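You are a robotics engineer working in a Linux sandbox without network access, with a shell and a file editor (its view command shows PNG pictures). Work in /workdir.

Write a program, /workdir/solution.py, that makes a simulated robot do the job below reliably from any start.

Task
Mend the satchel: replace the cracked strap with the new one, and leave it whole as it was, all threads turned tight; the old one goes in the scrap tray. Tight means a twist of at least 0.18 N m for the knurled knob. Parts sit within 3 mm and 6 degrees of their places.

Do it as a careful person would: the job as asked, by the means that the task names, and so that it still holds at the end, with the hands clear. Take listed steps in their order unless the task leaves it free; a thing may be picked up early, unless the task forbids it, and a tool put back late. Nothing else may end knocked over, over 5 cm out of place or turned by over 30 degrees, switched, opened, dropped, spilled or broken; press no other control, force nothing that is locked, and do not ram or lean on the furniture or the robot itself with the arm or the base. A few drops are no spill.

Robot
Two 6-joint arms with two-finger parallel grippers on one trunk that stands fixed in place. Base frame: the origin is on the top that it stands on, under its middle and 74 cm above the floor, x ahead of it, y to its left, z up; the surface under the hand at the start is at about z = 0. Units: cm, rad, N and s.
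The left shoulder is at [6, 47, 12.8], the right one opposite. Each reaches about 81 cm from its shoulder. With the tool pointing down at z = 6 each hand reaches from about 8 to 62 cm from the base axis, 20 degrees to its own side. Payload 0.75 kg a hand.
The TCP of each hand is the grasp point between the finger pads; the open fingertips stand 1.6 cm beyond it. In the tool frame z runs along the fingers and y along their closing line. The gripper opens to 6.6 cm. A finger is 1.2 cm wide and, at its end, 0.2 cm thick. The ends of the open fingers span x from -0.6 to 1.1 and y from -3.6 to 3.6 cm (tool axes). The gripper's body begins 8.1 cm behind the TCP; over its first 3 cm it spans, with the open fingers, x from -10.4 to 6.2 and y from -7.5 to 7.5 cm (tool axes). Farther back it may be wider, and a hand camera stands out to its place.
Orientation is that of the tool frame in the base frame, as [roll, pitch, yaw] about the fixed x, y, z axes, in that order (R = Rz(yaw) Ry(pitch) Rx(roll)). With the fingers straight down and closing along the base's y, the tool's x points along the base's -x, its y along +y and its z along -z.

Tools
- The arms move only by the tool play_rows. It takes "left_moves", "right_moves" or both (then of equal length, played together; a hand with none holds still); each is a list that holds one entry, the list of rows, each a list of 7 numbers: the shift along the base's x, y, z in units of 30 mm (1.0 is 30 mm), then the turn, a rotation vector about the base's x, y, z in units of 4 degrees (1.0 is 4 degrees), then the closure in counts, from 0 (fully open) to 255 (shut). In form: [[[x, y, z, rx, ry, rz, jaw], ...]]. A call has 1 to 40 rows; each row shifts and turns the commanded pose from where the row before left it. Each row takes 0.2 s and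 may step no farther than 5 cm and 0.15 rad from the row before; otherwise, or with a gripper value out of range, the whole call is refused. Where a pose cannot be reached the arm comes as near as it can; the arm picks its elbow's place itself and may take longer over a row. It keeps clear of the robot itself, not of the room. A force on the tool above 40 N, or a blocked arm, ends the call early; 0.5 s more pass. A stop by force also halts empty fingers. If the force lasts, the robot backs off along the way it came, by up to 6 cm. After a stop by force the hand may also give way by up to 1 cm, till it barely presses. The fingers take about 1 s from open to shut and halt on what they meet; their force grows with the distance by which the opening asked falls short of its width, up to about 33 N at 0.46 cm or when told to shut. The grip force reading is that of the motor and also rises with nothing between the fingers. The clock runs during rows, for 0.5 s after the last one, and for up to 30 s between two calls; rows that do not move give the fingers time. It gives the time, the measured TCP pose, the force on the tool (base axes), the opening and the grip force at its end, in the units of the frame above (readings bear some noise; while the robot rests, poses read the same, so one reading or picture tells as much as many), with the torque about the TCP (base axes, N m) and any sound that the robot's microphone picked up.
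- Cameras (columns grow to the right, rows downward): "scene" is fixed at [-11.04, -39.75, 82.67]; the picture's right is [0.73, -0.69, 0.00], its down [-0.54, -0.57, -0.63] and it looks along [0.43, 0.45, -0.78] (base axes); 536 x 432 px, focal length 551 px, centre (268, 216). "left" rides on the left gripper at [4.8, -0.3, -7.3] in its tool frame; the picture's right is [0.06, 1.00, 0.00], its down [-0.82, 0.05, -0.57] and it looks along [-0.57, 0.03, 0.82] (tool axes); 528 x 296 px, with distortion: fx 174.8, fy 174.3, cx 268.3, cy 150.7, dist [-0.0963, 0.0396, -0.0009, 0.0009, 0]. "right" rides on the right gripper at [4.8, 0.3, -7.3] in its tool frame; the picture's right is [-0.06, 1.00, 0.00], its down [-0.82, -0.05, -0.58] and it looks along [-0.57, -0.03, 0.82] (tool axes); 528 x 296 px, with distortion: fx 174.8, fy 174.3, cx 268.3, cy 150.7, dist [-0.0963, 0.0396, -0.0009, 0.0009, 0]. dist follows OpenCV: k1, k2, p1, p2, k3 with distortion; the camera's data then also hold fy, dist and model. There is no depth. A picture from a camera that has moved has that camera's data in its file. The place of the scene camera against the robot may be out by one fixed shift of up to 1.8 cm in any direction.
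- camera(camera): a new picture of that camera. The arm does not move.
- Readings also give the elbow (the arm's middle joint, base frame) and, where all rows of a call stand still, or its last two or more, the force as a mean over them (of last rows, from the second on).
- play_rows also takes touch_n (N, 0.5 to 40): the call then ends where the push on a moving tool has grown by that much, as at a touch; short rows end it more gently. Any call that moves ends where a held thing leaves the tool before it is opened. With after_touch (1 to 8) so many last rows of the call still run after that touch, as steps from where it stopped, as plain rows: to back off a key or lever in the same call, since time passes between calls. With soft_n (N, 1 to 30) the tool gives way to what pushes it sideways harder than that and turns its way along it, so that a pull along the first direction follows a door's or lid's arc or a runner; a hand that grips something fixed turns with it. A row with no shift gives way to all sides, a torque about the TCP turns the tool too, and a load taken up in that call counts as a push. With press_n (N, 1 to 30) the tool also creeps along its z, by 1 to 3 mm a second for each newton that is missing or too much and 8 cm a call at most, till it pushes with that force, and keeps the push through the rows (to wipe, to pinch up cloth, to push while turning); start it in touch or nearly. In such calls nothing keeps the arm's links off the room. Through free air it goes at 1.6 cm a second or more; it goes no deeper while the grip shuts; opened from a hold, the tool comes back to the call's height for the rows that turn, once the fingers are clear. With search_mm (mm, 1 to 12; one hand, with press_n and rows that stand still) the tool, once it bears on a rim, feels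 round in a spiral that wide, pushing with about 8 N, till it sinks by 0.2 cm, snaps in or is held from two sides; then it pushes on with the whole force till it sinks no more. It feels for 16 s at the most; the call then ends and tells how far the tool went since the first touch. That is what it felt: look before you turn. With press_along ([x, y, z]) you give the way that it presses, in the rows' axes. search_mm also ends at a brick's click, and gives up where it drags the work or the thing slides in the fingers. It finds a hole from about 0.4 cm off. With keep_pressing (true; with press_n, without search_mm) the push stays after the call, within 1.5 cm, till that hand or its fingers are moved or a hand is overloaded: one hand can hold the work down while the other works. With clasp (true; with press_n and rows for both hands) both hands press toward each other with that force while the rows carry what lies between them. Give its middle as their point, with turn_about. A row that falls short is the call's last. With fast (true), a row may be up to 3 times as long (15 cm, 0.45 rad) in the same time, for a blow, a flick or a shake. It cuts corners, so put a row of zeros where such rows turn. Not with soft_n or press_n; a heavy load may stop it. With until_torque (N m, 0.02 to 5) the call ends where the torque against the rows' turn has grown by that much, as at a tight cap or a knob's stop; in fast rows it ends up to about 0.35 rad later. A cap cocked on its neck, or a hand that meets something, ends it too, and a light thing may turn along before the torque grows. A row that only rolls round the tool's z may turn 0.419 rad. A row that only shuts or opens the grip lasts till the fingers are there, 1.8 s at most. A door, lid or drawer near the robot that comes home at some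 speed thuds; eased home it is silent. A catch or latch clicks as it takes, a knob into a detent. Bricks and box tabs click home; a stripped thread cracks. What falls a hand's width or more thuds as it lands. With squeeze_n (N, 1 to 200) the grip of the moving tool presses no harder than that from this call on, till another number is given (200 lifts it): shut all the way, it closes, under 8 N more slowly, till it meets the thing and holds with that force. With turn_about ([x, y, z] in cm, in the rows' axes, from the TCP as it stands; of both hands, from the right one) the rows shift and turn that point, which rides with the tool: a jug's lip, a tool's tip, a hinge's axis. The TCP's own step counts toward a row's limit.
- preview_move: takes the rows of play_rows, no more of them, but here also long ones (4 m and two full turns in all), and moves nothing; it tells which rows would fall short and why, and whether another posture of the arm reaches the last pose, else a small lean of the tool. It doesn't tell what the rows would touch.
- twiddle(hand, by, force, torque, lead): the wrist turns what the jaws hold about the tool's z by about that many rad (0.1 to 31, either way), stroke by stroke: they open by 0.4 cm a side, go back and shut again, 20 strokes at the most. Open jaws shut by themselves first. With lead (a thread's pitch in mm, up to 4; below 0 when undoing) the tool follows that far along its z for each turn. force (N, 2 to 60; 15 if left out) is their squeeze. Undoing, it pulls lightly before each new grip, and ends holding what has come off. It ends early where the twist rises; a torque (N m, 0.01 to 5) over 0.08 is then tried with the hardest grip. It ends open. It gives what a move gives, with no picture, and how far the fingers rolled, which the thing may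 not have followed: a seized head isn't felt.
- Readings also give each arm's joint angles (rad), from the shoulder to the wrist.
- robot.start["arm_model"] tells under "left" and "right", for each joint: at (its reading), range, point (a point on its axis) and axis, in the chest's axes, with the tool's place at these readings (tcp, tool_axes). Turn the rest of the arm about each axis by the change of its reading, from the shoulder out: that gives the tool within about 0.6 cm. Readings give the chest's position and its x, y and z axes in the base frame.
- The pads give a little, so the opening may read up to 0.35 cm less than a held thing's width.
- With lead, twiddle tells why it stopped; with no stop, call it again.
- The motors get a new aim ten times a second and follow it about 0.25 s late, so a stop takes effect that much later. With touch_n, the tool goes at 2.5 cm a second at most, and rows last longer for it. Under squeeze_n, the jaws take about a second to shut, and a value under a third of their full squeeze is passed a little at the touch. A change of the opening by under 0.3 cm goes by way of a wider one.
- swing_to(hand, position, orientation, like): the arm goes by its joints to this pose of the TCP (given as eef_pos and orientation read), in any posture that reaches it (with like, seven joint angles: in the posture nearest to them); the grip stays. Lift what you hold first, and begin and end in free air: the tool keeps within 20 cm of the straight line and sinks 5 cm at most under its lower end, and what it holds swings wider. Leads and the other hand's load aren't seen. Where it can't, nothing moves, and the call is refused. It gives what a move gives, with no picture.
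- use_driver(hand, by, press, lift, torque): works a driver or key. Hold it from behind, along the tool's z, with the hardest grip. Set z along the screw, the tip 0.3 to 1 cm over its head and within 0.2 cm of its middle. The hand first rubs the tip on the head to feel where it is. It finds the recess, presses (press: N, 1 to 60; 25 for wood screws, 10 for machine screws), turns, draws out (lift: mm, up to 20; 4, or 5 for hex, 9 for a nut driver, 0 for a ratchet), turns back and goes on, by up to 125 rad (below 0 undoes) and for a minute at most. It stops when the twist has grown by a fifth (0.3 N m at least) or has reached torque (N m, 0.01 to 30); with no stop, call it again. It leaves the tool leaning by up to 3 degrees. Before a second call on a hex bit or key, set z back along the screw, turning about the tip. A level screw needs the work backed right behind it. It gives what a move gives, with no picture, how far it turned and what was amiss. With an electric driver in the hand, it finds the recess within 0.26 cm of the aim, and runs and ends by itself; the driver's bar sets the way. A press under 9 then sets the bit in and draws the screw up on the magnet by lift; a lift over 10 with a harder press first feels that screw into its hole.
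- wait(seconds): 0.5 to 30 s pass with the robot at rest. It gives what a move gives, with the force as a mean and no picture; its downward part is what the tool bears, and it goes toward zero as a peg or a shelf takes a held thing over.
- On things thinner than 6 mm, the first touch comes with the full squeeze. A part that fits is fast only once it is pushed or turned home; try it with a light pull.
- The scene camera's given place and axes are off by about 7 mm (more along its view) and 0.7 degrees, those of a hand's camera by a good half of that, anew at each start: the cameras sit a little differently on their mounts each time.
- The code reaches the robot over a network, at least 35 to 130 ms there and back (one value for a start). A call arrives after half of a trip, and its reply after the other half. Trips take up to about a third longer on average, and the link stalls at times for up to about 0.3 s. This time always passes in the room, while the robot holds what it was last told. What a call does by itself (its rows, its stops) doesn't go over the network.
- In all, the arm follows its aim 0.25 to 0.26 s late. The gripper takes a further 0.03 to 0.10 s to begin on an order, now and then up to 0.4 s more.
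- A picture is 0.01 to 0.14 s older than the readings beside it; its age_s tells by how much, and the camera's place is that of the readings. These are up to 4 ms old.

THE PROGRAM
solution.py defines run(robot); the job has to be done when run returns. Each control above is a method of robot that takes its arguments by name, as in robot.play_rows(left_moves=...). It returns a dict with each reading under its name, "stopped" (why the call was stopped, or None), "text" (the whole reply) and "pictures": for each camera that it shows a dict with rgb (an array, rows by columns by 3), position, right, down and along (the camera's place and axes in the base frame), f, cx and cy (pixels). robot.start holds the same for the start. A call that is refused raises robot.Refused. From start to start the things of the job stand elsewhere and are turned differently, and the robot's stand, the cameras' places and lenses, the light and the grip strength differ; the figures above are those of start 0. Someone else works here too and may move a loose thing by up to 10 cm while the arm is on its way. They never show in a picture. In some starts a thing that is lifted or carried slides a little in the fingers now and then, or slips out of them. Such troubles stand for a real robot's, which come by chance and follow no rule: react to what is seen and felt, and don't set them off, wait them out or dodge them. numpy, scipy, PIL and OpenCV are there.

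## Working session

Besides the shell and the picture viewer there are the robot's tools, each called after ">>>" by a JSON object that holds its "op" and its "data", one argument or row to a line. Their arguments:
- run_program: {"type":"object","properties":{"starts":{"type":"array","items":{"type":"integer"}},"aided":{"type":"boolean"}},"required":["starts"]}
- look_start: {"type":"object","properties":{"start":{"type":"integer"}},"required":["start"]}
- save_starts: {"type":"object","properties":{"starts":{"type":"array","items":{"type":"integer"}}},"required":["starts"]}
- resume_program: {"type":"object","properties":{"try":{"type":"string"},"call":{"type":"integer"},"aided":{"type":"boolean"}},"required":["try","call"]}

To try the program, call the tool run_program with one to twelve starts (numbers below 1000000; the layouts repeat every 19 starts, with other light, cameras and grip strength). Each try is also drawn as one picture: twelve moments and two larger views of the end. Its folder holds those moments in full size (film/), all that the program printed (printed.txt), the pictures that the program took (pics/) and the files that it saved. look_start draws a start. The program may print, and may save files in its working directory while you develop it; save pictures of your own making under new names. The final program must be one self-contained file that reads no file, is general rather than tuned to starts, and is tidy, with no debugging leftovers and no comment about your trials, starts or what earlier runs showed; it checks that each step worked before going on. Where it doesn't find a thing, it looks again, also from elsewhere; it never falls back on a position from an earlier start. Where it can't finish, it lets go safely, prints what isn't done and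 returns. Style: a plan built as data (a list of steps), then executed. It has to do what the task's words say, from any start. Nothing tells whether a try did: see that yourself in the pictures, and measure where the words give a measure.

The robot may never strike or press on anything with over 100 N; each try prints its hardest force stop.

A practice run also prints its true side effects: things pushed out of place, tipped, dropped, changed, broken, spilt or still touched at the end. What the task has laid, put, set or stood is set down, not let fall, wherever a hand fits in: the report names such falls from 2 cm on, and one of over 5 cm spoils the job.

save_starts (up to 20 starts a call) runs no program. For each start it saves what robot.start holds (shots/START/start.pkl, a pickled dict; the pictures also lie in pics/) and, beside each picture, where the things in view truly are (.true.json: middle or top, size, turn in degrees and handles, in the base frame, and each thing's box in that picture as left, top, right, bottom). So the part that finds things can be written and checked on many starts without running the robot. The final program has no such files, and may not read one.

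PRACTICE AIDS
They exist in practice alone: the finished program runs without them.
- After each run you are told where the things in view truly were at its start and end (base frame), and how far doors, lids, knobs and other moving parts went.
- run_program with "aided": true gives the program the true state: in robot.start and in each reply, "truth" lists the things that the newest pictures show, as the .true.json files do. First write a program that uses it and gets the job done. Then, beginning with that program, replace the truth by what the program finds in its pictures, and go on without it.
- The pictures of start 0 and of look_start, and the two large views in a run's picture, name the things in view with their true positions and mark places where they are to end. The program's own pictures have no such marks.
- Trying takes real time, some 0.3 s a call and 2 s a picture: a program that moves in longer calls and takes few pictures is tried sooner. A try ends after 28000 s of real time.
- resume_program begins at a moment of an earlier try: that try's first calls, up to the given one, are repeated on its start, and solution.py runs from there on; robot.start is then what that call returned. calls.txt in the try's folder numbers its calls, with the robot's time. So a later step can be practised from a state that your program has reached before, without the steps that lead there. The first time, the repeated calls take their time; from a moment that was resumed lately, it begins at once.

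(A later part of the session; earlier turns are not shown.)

>>> {"op": "run_program", "data": {
  "starts": [5,0,38,42],
  "aided": true
}}

```text
start 5: the program ran to its end; ended at 643 s after 405 calls; force stops 0; side effects: none; picture: runs/027_start5/film.png
truly, at the start (base frame, cm): leather satchel middle [29.7, -1.2, 3.6], turned -86.0 degrees; new strap middle [22.3, -29.0, 1.4], turned 18.0 degrees; knurled knob middle [26.7, -1.4, 7.2], turned -86.0 degrees; cracked strap middle [24.1, -1.6, 6.6], turned -86.0 degrees; scrap tray top [20.7, 24.0, 0.4], turned -91.0 degrees; strap rest middle [29.1, -27.1, 0.9], turned -73.0 degrees; leaflet middle [53.9, -5.2, 13.3], turned -90.0 degrees; scrap tray middle [20.7, 24.0, 1.3], turned -91.0 degrees
truly, at the end (base frame, cm): leather satchel middle [29.7, -0.7, 3.6], turned -84.0 degrees; new strap middle [24.1, -1.2, 6.6], turned -84.0 degrees; knurled knob middle [26.7, -1.0, 7.8], turned -127.0 degrees; cracked strap middle [20.7, 23.6, 1.0], turned -91.0 degrees; scrap tray top [20.7, 24.0, 0.4], turned -91.0 degrees; strap rest middle [29.1, -27.1, 0.9], turned -73.0 degrees; scrap tray middle [20.7, 24.0, 1.3], turned -91.0 degrees; leaflet middle [53.9, -5.2, 13.3], turned -90.0 degrees; leaflet middle [29.9, 65.5, 13.3], turned -90.0 degrees
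Could not start the knob on its thread: stopped in row 14 (right hand): the held thing left the tool; the commanded pose is now the measured one.
Could not pick up the knob: the knob is on its thread.
Could not pick up the knob: the knob is on its thread.
Could not pick up the knob: the knob is on its thread.
Could not pick up the knob: the knob is on its thread.
Could not pick up the knob: the knob is on its thread.
Not done: pick up the knob; start the knob on its thread; turn the knob tight; check the new strap; clear the hand.

start 0: the program ran to its end; ended at 840 s after 515 calls; force stops 0; side effects: none; picture: runs/027_start0/film.png
truly, at the start (base frame, cm): leather satchel middle [35.8, -0.3, 3.6], turned -89.0 degrees; new strap middle [19.0, -7.1, 0.6], turned -171.0 degrees; knurled knob middle [32.8, -0.3, 7.2], turned -89.0 degrees; cracked strap middle [30.2, -0.4, 6.6], turned -89.0 degrees; scrap tray top [29.6, 22.6, 0.4], turned -107.0 degrees; scrap tray middle [29.6, 22.6, 1.3], turned -107.0 degrees; strap rest middle [31.0, -28.0, 0.9], turned -90.0 degrees; leaflet middle [59.7, -7.9, 13.3], turned -90.0 degrees
truly, at the end (base frame, cm): leather satchel middle [35.3, -0.9, 3.6], turned -89.0 degrees; new strap middle [29.6, -1.0, 6.6], turned -89.0 degrees; knurled knob middle [32.3, -0.9, 7.2], turned -138.0 degrees; cracked strap middle [29.9, 22.4, 1.0], turned -106.0 degrees; scrap tray top [29.6, 22.6, 0.4], turned -107.0 degrees; strap rest middle [31.0, -28.0, 0.9], turned -90.0 degrees; scrap tray middle [29.6, 22.6, 1.3], turned -107.0 degrees; leaflet middle [59.7, -7.9, 13.3], turned -90.0 degrees; leaflet middle [34.9, 65.5, 13.3], turned -90.0 degrees
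Could not pick up the new strap: the fingers shut at 0.0 cm, not at 3.5 cm.
The satchel is mended.

start 38: the program ran to its end; ended at 768 s after 495 calls; force stops 0; side effects: none; picture: runs/027_start38/film.png
truly, at the start (base frame, cm): leather satchel middle [35.8, -0.3, 3.6], turned -89.0 degrees; new strap middle [19.0, -7.1, 0.6], turned -171.0 degrees; knurled knob middle [32.8, -0.3, 7.2], turned -89.0 degrees; cracked strap middle [30.2, -0.4, 6.6], turned -89.0 degrees; scrap tray top [29.6, 22.6, 0.4], turned -107.0 degrees; strap rest middle [31.0, -28.0, 0.9], turned -90.0 degrees; scrap tray middle [29.6, 22.6, 1.3], turned -107.0 degrees; leaflet middle [59.7, -7.9, 13.3], turned -90.0 degrees
truly, at the end (base frame, cm): leather satchel middle [35.5, -1.6, 3.6], turned -86.0 degrees; new strap middle [29.8, -1.9, 6.6], turned -87.0 degrees; knurled knob middle [32.5, -1.8, 7.2], turned -136.0 degrees; cracked strap middle [29.9, 22.4, 1.0], turned -106.0 degrees; scrap tray top [29.6, 22.6, 0.4], turned -107.0 degrees; strap rest middle [31.0, -28.0, 0.9], turned -90.0 degrees; scrap tray middle [29.6, 22.6, 1.3], turned -107.0 degrees; leaflet middle [59.7, -7.9, 13.3], turned -90.0 degrees; leaflet middle [34.9, 65.5, 13.3], turned -90.0 degrees
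Could not take off the cracked strap: stopped in row 7 (left hand): the held thing left the tool; the commanded pose is now the measured one.
The satchel is mended.

start 42: the program ran to its end; ended at 774 s after 482 calls; force stops 0; side effects: none; picture: runs/027_start42/film.png
truly, at the start (base frame, cm): leather satchel middle [26.9, -4.7, 3.6], turned -75.0 degrees; new strap middle [36.1, -35.0, 1.4], turned 96.0 degrees; knurled knob middle [24.1, -5.5, 7.2], turned -75.0 degrees; cracked strap middle [21.5, -6.2, 6.6], turned -75.0 degrees; scrap tray top [32.6, 19.2, 0.4], turned -97.0 degrees; scrap tray middle [32.6, 19.2, 1.3], turned -97.0 degrees; leaflet middle [57.8, 3.1, 13.3], turned -85.0 degrees; strap rest middle [31.9, -31.2, 0.9], turned -94.0 degrees
truly, at the end (base frame, cm): leather satchel middle [26.8, -5.0, 3.6], turned -74.0 degrees; new strap middle [21.4, -6.5, 6.6], turned -74.0 degrees; knurled knob middle [23.9, -5.8, 7.2], turned -99.0 degrees; cracked strap middle [32.8, 19.0, 1.0], turned -97.0 degrees; scrap tray top [32.6, 19.2, 0.4], turned -97.0 degrees; strap rest middle [31.9, -31.2, 0.9], turned -94.0 degrees; scrap tray middle [32.6, 19.2, 1.3], turned -97.0 degrees; leaflet middle [39.9, 65.5, 13.3], turned -90.0 degrees; leaflet middle [57.8, 3.1, 13.3], turned -85.0 degrees; type holder middle [16.0, 65.5, 1.2], turned -90.0 degrees
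The satchel is mended.
```

```bash
cd /workdir/src && wc -l *.py && cat a_geom.py b_view.py
```

```text
  143 a_geom.py
  218 b_view.py
  324 c_arm.py
  411 d_job.py
   88 dev.py
   15 x12.py
 1199 total
"""Mend the satchel: swap its cracked strap for the new one and screw the knob back on tight.

Lengths are in cm and poses are 4x4 matrices in the base frame. The joints are soft and their readings are off by some
degrees, so every fine move is made against what the hand's own camera sees.
"""
from collections import namedtuple
from contextlib import suppress
from functools import cached_property
from operator import attrgetter

import cv2
import numpy as np
from scipy.spatial.transform import Rotation

X, Y, Z = np.eye(3)
DEG = np.pi / 180


class Trouble(Exception):
    """A step did not work."""


class Missing(Trouble):
    """A thing is not where it was looked for, or out of reach there."""


# ---------------------------------------------------------------- geometry

def pose(position=(0, 0, 0), turn=(0, 0, 0)):
    """A rigid motion from a shift and a rotation vector or matrix."""
    turn = np.asarray(turn, float)
    t = np.eye(4)
    t[:3, :3] = turn if turn.ndim == 2 else cv2.Rodrigues(turn)[0]
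    t[:3, 3] = position
    return t


DOWN = pose(turn=np.diag([-1.0, 1.0, -1.0]))


def spot(x, y, z, yaw=0):
    """A tool pose with the fingers straight down, its yaw in degrees."""
    return pose((x, y, z), yaw * DEG * Z) @ DOWN


def nudge(v):
    return pose(v[:3], v[3:6])


def inv(t):
    return pose(-t[:3, :3].T @ t[:3, 3], t[:3, :3].T)


def carry(t, points):
    return np.asarray(points, float) @ t[:3, :3].T + t[:3, 3]


def gap(a, b):
    """Shift and rotation vector, in base axes, that take pose b to pose a."""
    return np.r_[a[:3, 3] - b[:3, 3], Rotation.from_matrix(a[:3, :3] @ b[:3, :3].T).as_rotvec()]


def moved(t, v):
    """Pose t shifted, and turned about its own origin, in base axes."""
    v = np.r_[v, np.zeros(6 - len(v))]
    return pose(t[:3, 3] + v[:3], nudge(v)[:3, :3] @ t[:3, :3])


def heading(t):
    return np.arctan2(t[1, 0], t[0, 0])


def levelled(t):
    return pose(t[:3, 3], heading(t) * Z)


def wrap(angle):
    return (angle + np.pi) % (2 * np.pi) - np.pi


def norm(v):
    return float(np.linalg.norm(v))


def squared(axes):
    """The rotation nearest to three rounded axes."""
    u, _, vt = np.linalg.svd(np.array(axes, float).T)
    return u @ vt


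def line(a, b, n):
    """Rows of point and direction along a straight edge."""
    a, b = np.array(a, float), np.array(b, float)
    share = (np.arange(n)[:, None] + 0.5) / n
    return np.hstack([a + (b - a) * share, np.tile((b - a) / norm(b - a), (n, 1))])


def arc(centre, radius, first, last, n):
    """Rows of point and direction along a level arc, its angles in degrees."""
    a = (first + (last - first) * (np.arange(n) + 0.5) / n) * DEG
    out = np.stack([np.cos(a), np.sin(a), 0 * a], 1)
    return np.hstack([centre + radius * out, np.sign(last - first) * np.cross(Z, out)])


def mirrored(*curves):
    """Curves and their image across y = 0, all running the same way round."""
    half = np.vstack(curves)
    return np.vstack([half, half * [1, -1, 1, -1, 1, -1]])


def flanks(curve, inner, outer):
    """Pairs of points to the right and to the left of a level curve."""
    side = np.cross(curve[:, 3:], Z)
    return np.stack([curve[:, :3] + inner * side, curve[:, :3] - outer * side], 1)


# ---------------------------------------------------------------- shapes
# The satchel's frame lies on its flap at the foot of the stud, x toward the handle; a fitted strap has the same frame.
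# The frames of the knob and the tray lie under their middles.

FLAP_Z, STUD_TOP, TRAY_FLOOR = 6.0, 1.15, 0.4
STRAP_MIDDLE, STRAP_ENDS = np.array([-2.6, 0, 0]), np.array([[-9, 0, 0], [3.8, 0, 0]])
STITCHES = mirrored(
    line((-2.3, 2.3, 0), (-2.3, 9.95, 0), 16), arc((0.5, 9.95, 0), 2.8, 180, 90, 8),
    line((0.5, 12.75, 0), (7.95, 12.75, 0), 13), line((8.25, 12.4, 0), (8.25, 0, 0), 18),
    line((-8.77, 2.0, -0.34), (-8.77, 10.65, -0.34), 16), arc((-6.77, 10.65, -0.34), 2.0, 180, 90, 6),
    line((-6.77, 12.65, -0.34), (-1.95, 12.65, -0.34), 8))
STRAP_SEAM = mirrored(
    line((-8.75, 0, 0.4), (-8.75, 0.2, 0.4), 1), line((-8.62, 0.38, 0.4), (-7.35, 1.35, 0.4), 6),
    line((-7.1, 1.42, 0.4), (-4.8, 1.42, 0.4), 6), line((-2.6, 1.42, 0.4), (2.08, 1.42, 0.4), 10),
    arc((2.08, 0, 0.4), 1.42, 90, 0, 5))
STRAP_EDGE = mirrored(
    line((-9, 0.45, 0.4), (-7.35, 1.7, 0.4), 5), line((-7.2, 1.7, 0.4), (-4.7, 1.7, 0.4), 5),
    line((-3, 1.7, 0.4), (2.1, 1.7, 0.4), 10), arc((2.1, 0, 0.4), 1.7, 90, 0, 6))
LEATHER_AND_KEEPER = np.array([[(-1.3, y, 0.4), (-3.9, y, 0.4)] for y in np.linspace(-1.1, 1.1, 8)])
TRAY_RIM = mirrored(
    line((-8.2, 0, 2.5), (-8.2, 4.4, 2.5), 6), line((-7.4, 5.2, 2.5), (7.4, 5.2, 2.5), 18),
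    line((8.2, 4.4, 2.5), (8.2, 0, 2.5), 6))
KNOB_RINGS = np.vstack([arc((0, 0, z), r, 360, 0, 72) for r, z in ((1.2, 0), (1.3, 0.86), (0.93, 1.25), (0.45, 1.55))])
COMPASS = arc((0, 0, 0), 1, 0, 360, 36)[:, :2]
FINGER = np.vstack([line((1.611, 1.928, -2.35), (0.908, 0.318, 1.216), 14),
                    line((0.613, 0.003, 1.535), (0.229, -0.011, 1.504), 3),
                    line((-0.335, 0.054, 0.934), (-1.943, 0.504, -3.425), 14)])


# ---------------------------------------------------------------- pictures

class View:
    """One picture with its lens and the camera's pose in the base frame."""

    def __init__(self, picture):
        self.rgb = np.asarray(picture["rgb"], np.float32)
        red, green, blue = np.moveaxis(self.rgb, -1, 0)
        self.pale = green + blue + 20
        self.warm = (red - blue) / (red + blue + 20)
        self.dark = -np.log(red + 10)
        red, green, blue = np.moveaxis(cv2.GaussianBlur(self.rgb, (0, 0), 0.9), -1, 0)
        self.brass = (green - blue) / (green + blue + 10)
        self.tan = np.clip(np.log((red + 6) / (green + 6)) + 0.12, 0, np.abs(np.log((green + 6) / (blue + 6)))) ** 2
        self.focal = np.array([picture["f"], picture.get("fy", picture["f"])])
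        self.centre = np.array([picture["cx"], picture["cy"]]) - 0.5
        self.dist = picture.get("dist", np.zeros(5))
        self.pose = pose(picture["position"], squared([picture[k] for k in ("right", "down", "along")]))

    @cached_property
    def thread(self):
        """High near thin bright lines on red leather."""
        lines = cv2.morphologyEx(np.log(self.pale), cv2.MORPH_TOPHAT, np.ones((5, 5)))
        lines *= cv2.blur(self.warm, (9, 9)) > 0.22
        return cv2.GaussianBlur(cv2.dilate(lines, np.ones((5, 5))), (0, 0), 2)

    @cached_property
    def slate(self):
        """High on blue-grey, and unknown on the black of the robot."""
        light = self.rgb.mean(2)
        lit = light > 0.3 * np.percentile(light, 80)
        return np.where(lit, -self.warm - 0.05 * np.log(light + 1), np.nan).astype(np.float32)

    @cached_property
    def tint(self):
        """Colour without brightness."""
        return np.diff(np.log(cv2.GaussianBlur(self.rgb, (0, 0), 1.5) + 6))

    def project(self, points):
        """Pixels of points in the camera's frame."""
        x, y = np.moveaxis(points[..., :2] / np.maximum(points[..., 2:], 0.1), -1, 0)
        k1, k2, p1, p2, k3 = self.dist
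        r2 = x * x + y * y
        radial = 1 + r2 * (k1 + r2 * (k2 + r2 * k3))
        bent = np.stack([x * radial + 2 * p1 * x * y + p2 * (r2 + 2 * x * x),
                         y * radial + p1 * (r2 + 2 * y * y) + 2 * p2 * x * y], -1)
        return bent * self.focal + self.centre

    def inside(self, pixels, margin=3):
        size = np.array(self.rgb.shape[1::-1])
        return ((pixels > margin) & (pixels < size - 1 - margin)).all(-1)

    def sample(self, image, pixels):
        flat = np.clip(pixels, -9, 9999).reshape(len(pixels), -1, 2).astype(np.float32)
        values = cv2.remap(image, flat, None, cv2.INTER_LINEAR, borderMode=cv2.BORDER_REPLICATE)
        return values.reshape(pixels.shape[:-1] + image.shape[2:])

    def profiles(self, image, place, curve, reach, spread=2):
        """Image values across a model curve, in half-pixel steps from its left to its right."""
        pixels = self.project(carry(place, curve[:, :3]))
        along = self.project(carry(place, curve[:, :3] + 0.02 * curve[:, 3:])) - pixels
        along /= np.linalg.norm(along, axis=1, keepdims=True) + 1e-9
        across = along[:, ::-1] * [-1, 1]
        steps = np.arange(-2 * reach, 2 * reach + 1) / 2
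        grid = (pixels[:, None, None] + steps[:, None, None] * across[:, None, None]
                + np.arange(-spread, spread + 1)[:, None] * along[:, None, None])
        return pixels, across, self.sample(image, grid).mean(2)

    def misses(self, place, marks):
        """How far, in pixels, the model lies beside the marks (rows: point, pixel, normal)."""
        return ((self.project(carry(place, marks[:, :3])) - marks[:, 3:5]) * marks[:, 5:7]).sum(1)

    def stitches(self, place, curve, reach, flank=3, least=0.25):
        """Marks on the thin bright lines nearest to a model curve."""
        k = 2 * flank
        pixels, across, rows = self.profiles(self.pale, place, curve, reach + flank, 3)
        rise = np.log(rows[:, k:-k] / np.maximum(rows[:, :-2 * k], rows[:, 2 * k:]))
        best = rise.argmax(1) + k
        steps = np.arange(1 - k, k)
        near = np.take_along_axis(rows, best[:, None] + steps, 1)
        floor = 0.6 * near[:, [0, -1]].max(1) + 0.4 * near.max(1)
        weight = np.maximum(near - floor[:, None], 0) + 1e-9
        offset = (best + weight @ steps / weight.sum(1)) / 2 - reach - flank
        found = pixels + offset[:, None] * across
        keep = (rise.max(1) > least) & self.inside(found) & self.inside(pixels)
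        return np.hstack([curve[:, :3], found, across])[keep]

    def edges(self, image, place, curve, reach, least):
        """Marks where an image's values rise most steeply across a model curve."""
        pixels, across, rows = self.profiles(image, place, curve, reach + 2, 1)
        rise = rows[:, 6:-2] - rows[:, 2:-6]
        best = rise.argmax(1)
        near = np.take_along_axis(rows, best[:, None] + np.arange(9), 1)
        weight = np.maximum(np.diff(near), 0) ** 2 + 1e-12
        offset = (best + weight @ (np.arange(8) - 3.5) / weight.sum(1)) / 2 - reach
        found = pixels + offset[:, None] * across
        keep = (rise.max(1) > least) & self.inside(found) & self.inside(pixels)
        return np.hstack([curve[:, :3], found, across])[keep]

    def finger_edges(self, place, width, reach):
        """Marks where the dark fingers end."""
        curve = mirrored(FINGER + [0, width / 2, 0, 0, 0, 0])
        pixels, across, rows = self.profiles(self.rgb.max(2) + 8, place, curve, reach + 4)
        rise = np.log(rows[:, 12:-4] / rows[:, 4:-12]) * (rows[:, 4:-12] < 80)
        best = rise.argmax(1) + 9
        weight = np.maximum(np.diff(np.take_along_axis(rows, best[:, None] + np.arange(-6, 7), 1)), 0) ** 2 + 1e-9
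        offset = (best + weight @ (np.arange(12) - 5.5) / weight.sum(1)) / 2 - reach - 4
        found = pixels + offset[:, None] * across
        return np.hstack([curve[:, :3], found, across])[(rise.max(1) > 0.45) & self.inside(found)]

    def search(self, kind, z, area):
        """Level places at height z where the picture looks like a kind of thing, with scores of up to 1."""
        pad = int(np.linalg.norm(kind.pairs[..., :2], axis=-1).max() / kind.cell) + 2
        xs, ys = (np.arange(low - pad * kind.cell, high + pad * kind.cell, kind.cell) for low, high in area)
        grid = np.stack(np.broadcast_arrays(xs[:, None], ys, z + kind.pairs[..., 2].mean()), -1)
        points = carry(inv(self.pose), grid)
        pixels = self.project(points)
        seen = (np.linalg.norm(points[..., :2], axis=-1) < 2.2 * points[..., 2]) & self.inside(pixels, 1)
        top = np.where(seen, self.sample(kind.image(self), pixels), np.nan) / kind.contrast
        rows, columns = len(xs) - 2 * pad, len(ys) - 2 * pad
        scores = np.zeros((len(kind.yaws), rows, columns), np.float32)
        for score, yaw in zip(scores, kind.yaws):
            cells = np.rint(carry(pose(turn=yaw * Z), kind.pairs)[..., :2] / kind.cell).astype(int) + pad
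            for (a, b), (c, d) in cells:
                rise = top[a:a + rows, b:b + columns] - top[c:c + rows, d:d + columns]
                score += np.where(np.isnan(rise), 0.2, np.clip(rise, -0.5, 1)) / len(cells)
        best = scores.max(0)
        peaks = np.argwhere((best == cv2.dilate(best, np.ones((pad, pad)))) & (best > kind.least))
        return [(best[i, j], pose((xs[i + pad], ys[j + pad], z), kind.yaws[scores[:, i, j].argmax()] * Z))
                for i, j in peaks]

    def candidates(self, kind, heights, area):
        """The places found at several heights, the best first."""
        hits = [hit for z in heights for hit in self.search(kind, z, area)]
        return [place for _, place in sorted(hits, key=lambda hit: -hit[0])]

    def locate(self, kind, guess, sd, enough=None):
        """The pose near a guess at which a thing's marks agree, or None."""
        base = inv(self.pose) @ guess
        fits = [fit_model(self, lambda v: base @ nudge(v), kind.marks, np.zeros(6), np.diag(sd ** 2), reaches)
                for reaches in ((5, 3, 3, 2), (14, 8, 5, 3, 3, 2))]
        v, _, marks = max(fits, key=lambda fit: len(fit[2]))
        return guess @ nudge(v) if len(marks) >= (enough or kind.enough) else None


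def fit_model(view, place_of, marks_of, mean, cov, reaches, start=None, noise=0.35):
    """Fit parameters with a Gaussian prior so that a model lies on its marks in a picture.

    Returns the parameters, their covariance and the marks that agree."""
    root = np.linalg.cholesky(cov)
    u = np.zeros(len(mean)) if start is None else np.linalg.solve(root, start - mean)
    for reach in reaches:
        marks = marks_of(view, place_of(mean + root @ u), reach)
        scale = max(reach / 5, 0.5)
        for _ in range(3):
            miss = view.misses(place_of(mean + root @ u), marks)
            slope = np.stack([view.misses(place_of(mean + root @ (u + 1e-3 * e)), marks) - miss
                              for e in np.eye(len(u))], 1) / 1e-3
            weight = 1 / (1 + (miss / scale) ** 2) / (2 * noise * scale) ** 2
            info = np.eye(len(u)) + slope.T @ (weight[:, None] * slope)
            u = u - np.linalg.solve(info, u + slope.T @ (weight * miss))
    fitted = mean + root @ u
    return fitted, root @ np.linalg.inv(info) @ root.T, marks[np.abs(view.misses(place_of(fitted), marks)) < 1.2]


def satchel_marks(view, place, reach):
    return view.stitches(place, STITCHES, reach)


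def strap_marks(view, place, reach):
    if reach > 3:
        return view.edges(view.tan, place, STRAP_EDGE, reach, 0.04)
    return view.stitches(place, STRAP_SEAM, reach, 2, 0.06)


def tray_marks(view, place, reach):
    return view.edges(view.dark, place, TRAY_RIM, reach, 0.25)


def knob_marks(view, place, reach):
    rim = np.unique((view.project(carry(place, KNOB_RINGS[:, :3])) @ COMPASS.T).argmax(0))
    return view.edges(view.brass, place, KNOB_RINGS[rim], reach, 0.1)


def spread(shift, height, tilt, yaw):
    """Standard deviations of a pose, its angles given in degrees."""
    return np.array([shift, shift, height, tilt * DEG, tilt * DEG, yaw * DEG])


# A kind of thing is first searched for: its image should be higher by `contrast` at the first point of each pair
# than at the second. It is then fitted to its marks, of which `enough` have to agree; `twins` are the poses that the
# search may take for the true one.
Kind = namedtuple("Kind", "name image pairs contrast yaws cell least marks enough sd twins", defaults=[[np.eye(4)]])
SATCHEL = Kind("satchel", attrgetter("thread"), flanks(STITCHES[::2], 0, -2.2), 0.3, np.arange(-88, 89, 4) * DEG,
               0.5, 0.3, satchel_marks, 35, spread(2, 0.02, 0.1, 6))
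TRAY = Kind("scrap tray", attrgetter("slate"), flanks(TRAY_RIM, 1.1, 1.7), 0.09, np.arange(-90, 90, 6) * DEG,
            0.6, 0.45, tray_marks, 24, spread(2, 0.3, 1, 6))
KNOB = Kind("knob", attrgetter("brass"), flanks(arc((0, 0, 0.7), 1.3, 360, 0, 16), 0.5, 0.6), 0.22, [0],
            0.2, 0.8, knob_marks, 16, spread(0.6, 0.02, 0.1, 0.1))
NEW_STRAP = Kind("new strap", attrgetter("tan"), np.vstack([flanks(STRAP_EDGE, 0.6, 0.7), LEATHER_AND_KEEPER]), 0.15,
                 np.arange(0, 360, 8) * DEG, 0.4, 0.55, strap_marks, 28, spread(1.2, 0.7, 8, 6),
                 [np.eye(4), pose(2 * STRAP_MIDDLE, np.pi * Z)])


def cracked_strap(view, place):
    """The kind of the cracked strap, known by the colour that it has in a picture at this place."""
    leather = view.project(carry(inv(view.pose) @ place, NEW_STRAP.pairs[:, 0]))
    colour = np.median(view.sample(view.tint, leather[view.inside(leather)]), 0)

    def likeness(view):
        return np.exp(-np.square((view.tint - colour) / 0.17).sum(2))

    def marks(view, place, reach):
        return view.edges(likeness(view), place, STRAP_EDGE, reach, 0.15)

    return NEW_STRAP._replace(name="cracked strap", image=likeness, contrast=0.45, least=0.7, marks=marks, enough=33)
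```

```bash
cd /workdir/src && cat c_arm.py dev.py build.sh
```

```text
# ---------------------------------------------------------------- an arm

JOINTS = [0, 1, 3, 4, 5, 6]                         # the readings that belong to real joints
BENT = [0.2, 1.6, 0, 1.3, 0.8]                      # a working posture, from the second joint on
WRIST, STRETCH = 20.0, 59.8                         # TCP to wrist; shoulder to wrist at the most
ELBOW_ROOM = 2.5                                    # how far the elbow may go behind the shoulder, toward a wall
SPIN = 2.97                                         # the last joint's range to either side
OPEN, EMPTY = 6.6, 1.5                              # the grip's width when open; under which it holds nothing
ROW_UNITS, ROW_GRAIN = np.repeat([3, 4 * DEG], 3), np.repeat([0.01, 0.01 * DEG], 3)
FIRM, HARDEST = 20, 200                             # squeezes
CLEAR = 11.5                                        # the TCP's height for crossing the table
# What an arm estimates: its joints' offsets, its camera's seat, the watched thing's pose and the tool's play.
OFFSETS, MOUNT, THING, SLACK = (slice(i, i + 6) for i in (0, 6, 12, 18))
MOUNT_SD, SLACK_SD = spread(0.5, 0.5, 0.3, 0.3), spread(0.06, 0.06, 0.12, 0.12)


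class Arm:
    """One arm: its kinematics, what its camera has taught about its errors, and its moves."""

    def __init__(self, robot, side):
        self.robot, self.side = robot, side
        start = robot.start
        model = start["arm_model"][side]
        chest = pose(start["chest position"], squared(start["chest axes"]))
        self.zero = np.array(model["at"])[JOINTS]
        self.limits = np.array(model["range"])[JOINTS]
        self.pivots = carry(chest, np.array(model["point"])[JOINTS])
        axes = np.array(model["axis"])[JOINTS] @ chest[:3, :3].T
        self.axes = axes / np.linalg.norm(axes, axis=1, keepdims=True)
        self.home = chest @ pose(model["tcp"], squared(model["tool_axes"]))
        self.clockwise = np.sign(self.axes[5] @ self.home[:3, 2])
        self.jaw, self.held, self.sense, self.bias = 0, None, None, None
        self.take(start)
        self.aim, self.command = self.q, self.forward(self.q)
        self.mount = inv(self.forward(self.q)) @ View(start["pictures"][side]).pose
        self.kind, self.origin, self.state = None, np.eye(4), np.zeros(24)
        self.cov = np.diag(np.r_[np.array([1, 1.2, 1.2, 2.5, 2.5, 2.5]) * DEG, MOUNT_SD, np.ones(6), SLACK_SD] ** 2)

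    # kinematics, by the readings

    def links(self, q):
        frames = [np.eye(4)]
        for pivot, axis, angle in zip(self.pivots, self.axes, q - self.zero):
            turn = cv2.Rodrigues(axis * angle)[0]
            frames.append(frames[-1] @ pose(pivot - turn @ pivot, turn))
        return frames

    def forward(self, q):
        return self.links(q)[-1] @ self.home

    def jacobian(self, q):
        frames = self.links(q)
        tcp = (frames[-1] @ self.home)[:3, 3]
        axes = np.array([f[:3, :3] @ a for f, a in zip(frames, self.axes)])
        pivots = np.array([carry(f, p) for f, p in zip(frames, self.pivots)])
        return np.hstack([np.cross(axes, tcp - pivots), axes]).T

    def inverse(self, target, q):
        """Joint angles near q for a pose, or None if it is out of reach."""
        for _ in range(40):
            miss = gap(target, self.forward(q))
            if np.abs(miss).max() < 1e-5:
                return q
            step = np.linalg.lstsq(self.jacobian(q), miss, rcond=1e-5)[0]
            q = q + step * min(1, 0.3 / np.abs(step).max())
        return None

    def take(self, reply):
        """Keep the readings of a reply; the pose refines the rounded joint angles."""
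        read = pose(reply[self.side + "_eef_pos"],
                    Rotation.from_euler("xyz", reply[self.side + "_orientation"]).as_matrix())
        self.readings = list(reply[self.side + "_joint angles"])
        angles = np.array(self.readings)[JOINTS]
        noise = np.r_[[0.015] * 3, [6e-4] * 3]
        both = np.vstack([self.jacobian(angles) / noise[:, None], np.eye(6) / 1e-3])
        miss = np.r_[gap(read, self.forward(angles)) / noise, np.zeros(6)]
        self.q = angles + np.linalg.lstsq(both, miss, rcond=None)[0]
        self.width = reply[self.side + "_grip_width"]
        self.force = np.array(reply[self.side + "_contact_force"])
        self.twist = -np.array(reply[self.side + "_wrist_torque"]) @ read[:3, 2]

    # kinematics, as they truly are

    def tool(self, q=None, state=None):
        state = self.state if state is None else state
        return moved(self.forward((self.q if q is None else q) + state[OFFSETS]), state[SLACK])

    def camera(self, state=None):
        state = self.state if state is None else state
        return self.tool(state=state) @ self.mount @ nudge(state[MOUNT])

    def place(self, state=None):
        """Where the watched thing is."""
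        return moved(self.origin, (self.state if state is None else state)[THING])

    def at(self, u, v, z):
        """The tool's pose, fingers down, at a point of the watched thing."""
        return self.place() @ spot(u, v, z)

    def angles_for(self, target, seed):
        """The joint readings near a seed at which the tool is truly at a pose, or None."""
        q = self.inverse(moved(target, -self.state[SLACK]), seed + self.state[OFFSETS])
        return None if q is None else q - self.state[OFFSETS]

    def posture(self, target):
        """Joint readings for a pose that keep the arm within its limits and off the wall, or None."""
        yaw = heading(target @ DOWN)
        q = self.angles_for(moved(target, np.r_[0, 0, 0, -yaw * Z]), np.r_[self.zero[0], BENT])
        if q is not None:
            q[5] -= self.clockwise * yaw
            q = self.angles_for(target, q)
        if q is None:
            return None
        near = self.q[5] + wrap(q[5] - self.q[5])
        q[5] = np.clip(near if abs(near) < SPIN + 0.3 else wrap(near), -SPIN, SPIN)
        links = self.links(q)
        stretch = norm(carry(links[-1] @ self.home, -WRIST * Z) - self.pivots[1])
        behind = abs(carry(links[2], self.pivots[2])[1]) - abs(self.pivots[1][1])
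        within = ((q > self.limits[:, 0] + 0.05) & (q < self.limits[:, 1] - 0.05)).all()
        return q if within and stretch < STRETCH and behind < ELBOW_ROOM else None

    def reach(self, target):
        """Joint readings for a pose, with the tool leaned about its TCP no more than it takes to get there."""
        about = np.cross(Z, target[:3, 3] - self.pivots[1])
        for lean in sorted(np.arange(-48, 49, 2) * DEG, key=abs):
            q = self.posture(moved(target, np.r_[0, 0, 0, lean * about / norm(about)]))
            if q is not None:
                return q
        raise Missing(f"the {self.side} arm cannot reach {np.round(target[:3, 3])}")

    # learning from pictures

    def forget(self, part, mean, sd):
        self.state[part] = mean
        self.cov[part, :] = self.cov[:, part] = 0
        self.cov[part, part] = np.diag(np.square(sd))

    def watch(self, kind, place):
        self.kind, self.origin = kind, place
        self.forget(THING, 0, kind.sd)
        self.cov[OFFSETS, OFFSETS] += np.eye(6) * (0.1 * DEG) ** 2

    def doubt(self, shift=0.25, yaw=1.0):
        """Allow for the watched thing having slid."""
        self.cov[THING, THING] += np.diag(spread(shift, 0, 0, yaw) ** 2)

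    def picture(self):
        view = View(self.robot.camera(camera=self.side)["pictures"][self.side])
        self.forget(SLACK, 0, SLACK_SD)
        view.pose = self.camera()
        return view

    def fit_mount(self, view):
        """Learn from the fingers' outline how the camera sits on the hand."""
        def place_of(v):
            return inv(self.mount @ nudge(v))

        def marks_of(view, place, reach):
            return view.finger_edges(place, self.width, reach)

        fits = [fit_model(view, place_of, marks_of, np.zeros(6), np.diag(MOUNT_SD ** 2), (30, 20, 12, 6, 3),
                          np.r_[0, 0, z, 0, 0, 0]) for z in (0, -0.9, 0.9)]
        mount, cov, marks = max(fits, key=lambda fit: len(fit[2]))
        if len(marks) < 48:
            return False
        self.forget(MOUNT, mount, np.zeros(6))
        self.cov[MOUNT, MOUNT] = cov
        return True

    def fit(self, view, guesses=None):
        """Learn where the hand is against the watched thing, starting from the estimate or from fresh guesses."""
        def place_of(state):
            return inv(self.camera(state)) @ self.place(state)

        fits = []
        for guess in guesses or [None]:
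            if guess is None:
                self.doubt(0.05, 0.1)
            else:
                self.origin = guess
                self.forget(THING, 0, self.kind.sd)
            for reaches in [(8, 5, 3, 3)] if guess is None else [(8, 5, 3, 3), (18, 12, 8, 5, 3, 3)]:
                fits.append((self.origin, *fit_model(view, place_of, self.kind.marks, self.state, self.cov, reaches)))
        origin, state, cov, marks = max(fits, key=lambda fit: len(fit[3]))
        if len(marks) < self.kind.enough:
            return False
        self.origin, self.state, self.cov = origin, state, cov
        view.pose = self.camera()
        return True

    def look(self, afresh=False):
        """Take a picture and find the watched thing in it, where it was or, failing that, nearby."""
        view, kind, place = self.picture(), self.kind, self.place()
        if not afresh and self.fit(view):
            return view
        x, y, z = place[:3, 3]
        guesses = [place, *view.candidates(kind, [z], ((x - 7, x + 7), (y - 7, y + 7)))[:1]]
        if self.fit(view, [guess @ twin for guess in guesses for twin in kind.twins]):
            return view
        raise Missing(f"the {kind.name} is not where it was")

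    def against(self):
        """Where the TCP is in the watched thing's frame."""
        return (inv(self.place()) @ self.tool())[:3, 3]

    # moves

    def play(self, aims, **options):
        """Send the command through a list of joint angles, one row each; what rounding leaves over is carried on."""
        for first in range(0, len(aims), 40):
            command, rows = self.command, []
            for aim in aims[first:first + 40]:
                step = np.round(gap(self.forward(aim), command) / ROW_GRAIN) * ROW_GRAIN
                command = moved(command, step)
                rows.append([*(step / ROW_UNITS).tolist(), self.jaw])
            reply = self.robot.play_rows(**{self.side + "_moves": [rows]}, **options)
            self.take(reply)
            if reply["stopped"]:
                self.aim, self.command = self.q, self.forward(self.q)
                raise Trouble(reply["stopped"])
            self.aim, self.command = aim, command
            if self.held is not None and self.width < EMPTY:
                raise Trouble("the load has slipped out of the fingers")

    def anchor(self):
        """Name the commanded pose outright, in free air, so that it is known exactly."""
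        self.aim, self.command = self.q, self.forward(self.q)
        angles = Rotation.from_matrix(self.command[:3, :3]).as_euler("xyz")
        self.take(self.robot.swing_to(hand=self.side, position=self.command[:3, 3].tolist(),
                                      orientation=angles.tolist(), like=self.readings))

    def lead(self, q, sense=0):
        """How far the command has to lead the joints, against the arm's weight and their friction."""
        lever = norm((carry(self.forward(q), -WRIST * Z) - self.pivots[1])[:2])
        return (np.array([0, -0.41 * lever, -9, 0, 0, 0]) + sense * np.array([5, 0.25 * lever, 8, 2, 2, 5])) * 1e-3

    def relax(self, press=0.0):
        """Bring the command to the middle of the friction, where the joints rest most firmly, or so far below it."""
        down = np.linalg.solve(self.jacobian(self.q), np.r_[-press * Z, 0, 0, 0])
        self.play([self.q + self.lead(self.q) + down])

    def glide(self, target, pace=2.5):
        """Move the TCP in a straight line to a pose; the wrist turns the way that its joints allow."""
        way, here = self.reach(target) - self.q, self.tool()[:3, 3]
        shift = target[:3, 3] - here
        rows = int(np.ceil(max(norm(shift) / pace, np.abs(way).max() / 0.1, 1.5) * 1.6))
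        path = [self.q] * 3
        for share in (1 - np.cos(np.pi * np.arange(1, rows + 1) / rows)) / 2:
            between = self.q + way * share
            q = self.angles_for(pose(here + shift * share, self.tool(between)[:3, :3]), between)
            path.append(between if q is None else np.r_[q[:5], np.clip(q[5], -SPIN, SPIN)])
        self.play([q + self.lead(q, np.clip((q - before) / 2e-3, -1, 1)) for before, q in zip(path, path[3:])])

    def travel(self, target):
        """Go to a pose by way of a height that clears all things on the table."""
        here = self.tool()
        if norm(gap(target, here)[:2]) > 4 or norm(gap(target, here)[3:]) > 0.3:
            for via in (here, target):
                if via[2, 3] < CLEAR - 0.5:
                    self.glide(moved(via, (CLEAR - via[2, 3]) * Z))
        self.glide(target)

    def rise(self, height):
        """Go straight up by so much, gently at first; returns how far the tool came."""
        start = self.tool()
        self.glide(moved(start, height * Z), pace=max(height / 4, 0.25))
        return self.tool()[2, 3] - start[2, 3]

    def settle(self, target, within=0.05, towards=-Z):
        """Come to a pose finely: every joint arrives from the same side, so its friction repeats."""
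        goal = self.reach(target)
        sense = np.sign(np.linalg.solve(self.jacobian(goal), np.r_[towards, 0, 0, 0]) + 1e-3)
        if not np.array_equal(sense, self.sense):
            self.sense, self.bias = sense, np.zeros(6)
        run_up = 2 * (self.lead(goal, sense) - self.lead(goal)) + 0.008 * sense
        for attempt in range(7):
            aim = goal + self.lead(goal, sense) + self.bias
            self.play([aim - share * run_up for share in (1, 1, 0.45, 0.25, 0.1, 0, 0)])
            miss = gap(self.tool(), self.tool(goal))
            self.bias = self.bias + (goal - self.q) * (0.9 if norm(miss[:3]) > 0.25 else 0.5)
            if norm(miss[:3] * [1, 1, 0.4]) < within * (1 + attempt / 5) and norm(miss[3:]) < 0.6 * DEG:
                break

    def sink(self, depth, towards=-Z):
        """Go on from a settled pose in short steps; returns whether the tool came to bear on something."""
        start, aim, q = self.tool(), self.aim, self.q
        for asked in np.linspace(0, depth, int(np.ceil(depth / 0.2)) + 1)[1:]:
            goal = self.angles_for(moved(start, towards * asked), q)
            if goal is None:
                raise Trouble(f"the {self.side} arm cannot reach down")
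            self.play([(self.aim + aim + goal - q) / 2, aim + goal - q])
            lag = asked - gap(self.tool(), start)[:3] @ towards
            if lag > 0.28 or (lag > 0.1 and -self.force @ towards > 3.5):
                return True
        return False

    def roll(self, angle):
        """Turn the last joint alone; a positive angle is clockwise from above."""
        rows = int(np.ceil(abs(angle) / 0.148 + 1e-6))
        way = np.r_[np.zeros(5), angle * self.clockwise]
        self.play([self.aim + way * (i + 1) / rows for i in range(rows)])

    def roll_to(self, angle):
        self.roll(angle - self.aim[5] * self.clockwise)

    def open(self, width=OPEN):
        self.jaw, self.held = int(round(255 * (1 - min(width / OPEN, 1)))), None
        self.play([self.aim])

    def grip(self, width, squeeze=FIRM):
        """Shut the fingers on a thing of a known width."""
        self.jaw = 255
        self.play([self.aim], squeeze_n=squeeze)
        if abs(self.width - width) > 0.35:
            raise Trouble(f"the fingers shut at {self.width} cm, not at {width} cm")

    def held_back(self):
        """Pull up a little; returns whether what is gripped stays where it is."""
        if self.rise(0.45) > 0.12 and self.force[2] > -6:
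            return False
        self.relax()
        return True


# ======== development logging
import pickle, builtins, functools, traceback, time
np.set_printoptions(suppress=True, precision=2, linewidth=200)
class G: n = 0; reply = {}; t = 0; depth = 0; truth = {}; marks = []; job = None
def log(*a):
    with open("log.txt", "a") as f: builtins.print('%6.1f' % G.t + ' ' * (1 + G.depth), *a, file=f)
def print(*a): log('PRINT', *a); builtins.print(*a)
def e6(v): return np.r_[v[:3], v[3:] / DEG]
def p6(t): return e6(gap(t, np.eye(4)))
def rel(a): return e6(gap(inv(a.place()) @ a.tool(), DOWN))
def state(a): return f'{a.side[0]} in {a.kind.name[:5] if a.kind else None} {rel(a)} F {a.force} tw {a.twist:.2f} w {a.width}'
def wrapm(cls, name, after):
    f = getattr(cls, name)
    @functools.wraps(f)
    def g(self, *a, **k):
        r = f(self, *a, **k); after(self, r, *a, **k); return r
    setattr(cls, name, g)
def _take(self, r, reply):
    G.reply = reply; G.t = reply['time_s']; G.n += 1
    if reply.get('stopped'): log('STOPPED', reply['stopped'], 'w', self.width, 'F', self.force, reply['text'][-200:] if 'sound' in reply['text'] else '')
    for k, v in reply.items():
        if ('sound' in k or 'heard' in k or 'mic' in k) and v: log('SOUND', k, v)
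wrapm(Arm, 'take', _take)
_fit_model = fit_model
def fit_model(*a, **k):
    r = _fit_model(*a, **k); G.marks.append(len(r[2])); return r
def marks(): m = G.marks; G.marks = []; return m
G.pic = 0
def _picture(self):
    r = self.robot.camera(camera=self.side)
    view = View(r['pictures'][self.side]); self.forget(SLACK, 0, SLACK_SD); view.pose = self.camera()
    T = {t['name']: t for t in r.get('truth', []) if 'centre' in t}
    G.pic += 1; name = 'p%02d' % G.pic
    pickle.dump(dict(pic=r['pictures'][self.side], cam=self.camera(), tool=self.tool(), place=self.place(), kind=self.kind and self.kind.name, truth=T, width=self.width, side=self.side, held=self.held), open(name + '.pkl', 'wb'))
    cv2.imwrite(name + '.png', r['pictures'][self.side]['rgb'][..., ::-1])
    news = []
    for n, t in T.items():
        now = (t['centre'], t['yaw'], t['tilt'])
        if G.truth.get(n) != now and any(k in n for k in ('knob', 'strap', 'satchel', 'tray')): news.append(f'{n.split()[0][:4] if "rest" not in n else "rest"} {now}')
        G.truth[n] = now
    log('PIC', name, *news)
    return view
Arm.picture = _picture
wrapm(Arm, 'fit', lambda a, r, *x, **k: log('fit', r, marks(), 'place', p6(a.place()), state(a)))
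wrapm(Arm, 'fit_mount', lambda a, r, *x: log('mount', r, marks(), e6(a.state[MOUNT])))
wrapm(View, 'locate', lambda v, r, kind, guess, *x, **k: log('locate', kind.name, marks(), None if r is None else p6(inv(guess) @ r)))
wrapm(View, 'search', lambda v, r, kind, z, area: log('search', kind.name, z, [(round(float(s), 2), *[round(float(x), 1) for x in p6(p)[[0, 1, 5]]]) for s, p in sorted(r, key=lambda h: -h[0])[:3]]))
_settle = Arm.settle
def settle(self, target, *a, **k):
    tr = []; play = self.play
    def traced(*x, **y): play(*x, **y); tr.append(str(np.round(gap(self.tool(), target)[:3] * 100).astype(int)).replace('  ', ' '))
    self.play = traced
    try: _settle(self, target, *a, **k)
    finally: del self.play
    log('settle', len(tr), *tr, e6(gap(self.tool(), target))[3:])
Arm.settle = settle
_sink = Arm.sink
def sink(self, *a, **k):
    G.trace = []; z = self.tool()[2, 3]; play = self.play
    def traced(*x, **y): play(*x, **y); G.trace.append('%.2f/%.0f' % (z - self.tool()[2, 3], self.force[2]))
    self.play = traced
    try: r = _sink(self, *a, **k)
    finally: del self.play
    log('sink', r, *G.trace, state(self)); return r
Arm.sink = sink
wrapm(Arm, 'rise', lambda a, r, h: log('rise', round(h, 2), round(r, 2), state(a)))
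wrapm(Arm, 'grip', lambda a, r, *s: log('grip', s, state(a), G.reply[a.side + '_grip_force']))
wrapm(Arm, 'roll_to', lambda a, r, s: a.jaw == 255 and log('roll_to', s, state(a)))
_feel = Job.feel_twist
def feel_twist(self, snug):
    a = self.arm; roll = a.roll; tr = []
    def traced(x): roll(x); tr.append(('' if x > 0.1 else '.') + str(int(round(a.twist * 100))))
    a.roll = traced
    try: r = _feel(self, snug)
    finally: del a.roll
    log('feel', round(r, 2), 'idle', round(np.median(self.idle_twists), 3), ' '.join(tr), state(a)); return r
Job.feel_twist = feel_twist
wrapm(Job, '__init__', lambda j, r, robot: setattr(G, 'job', j))
def _step(step):
    def action(job):
        log('=====', step.what, 'call', G.n + G.pic)
        try: return step.action(job)
        except Trouble as e: log('TROUBLE', e); raise
        except Exception: log(traceback.format_exc()); raise
    return step._replace(action=action)
PLAN = [_step(s) for s in PLAN]
cd /workdir/src; cat a_geom.py b_view.py c_arm.py d_job.py "$@" > ../solution.py; python -m py_compile ../solution.py
```

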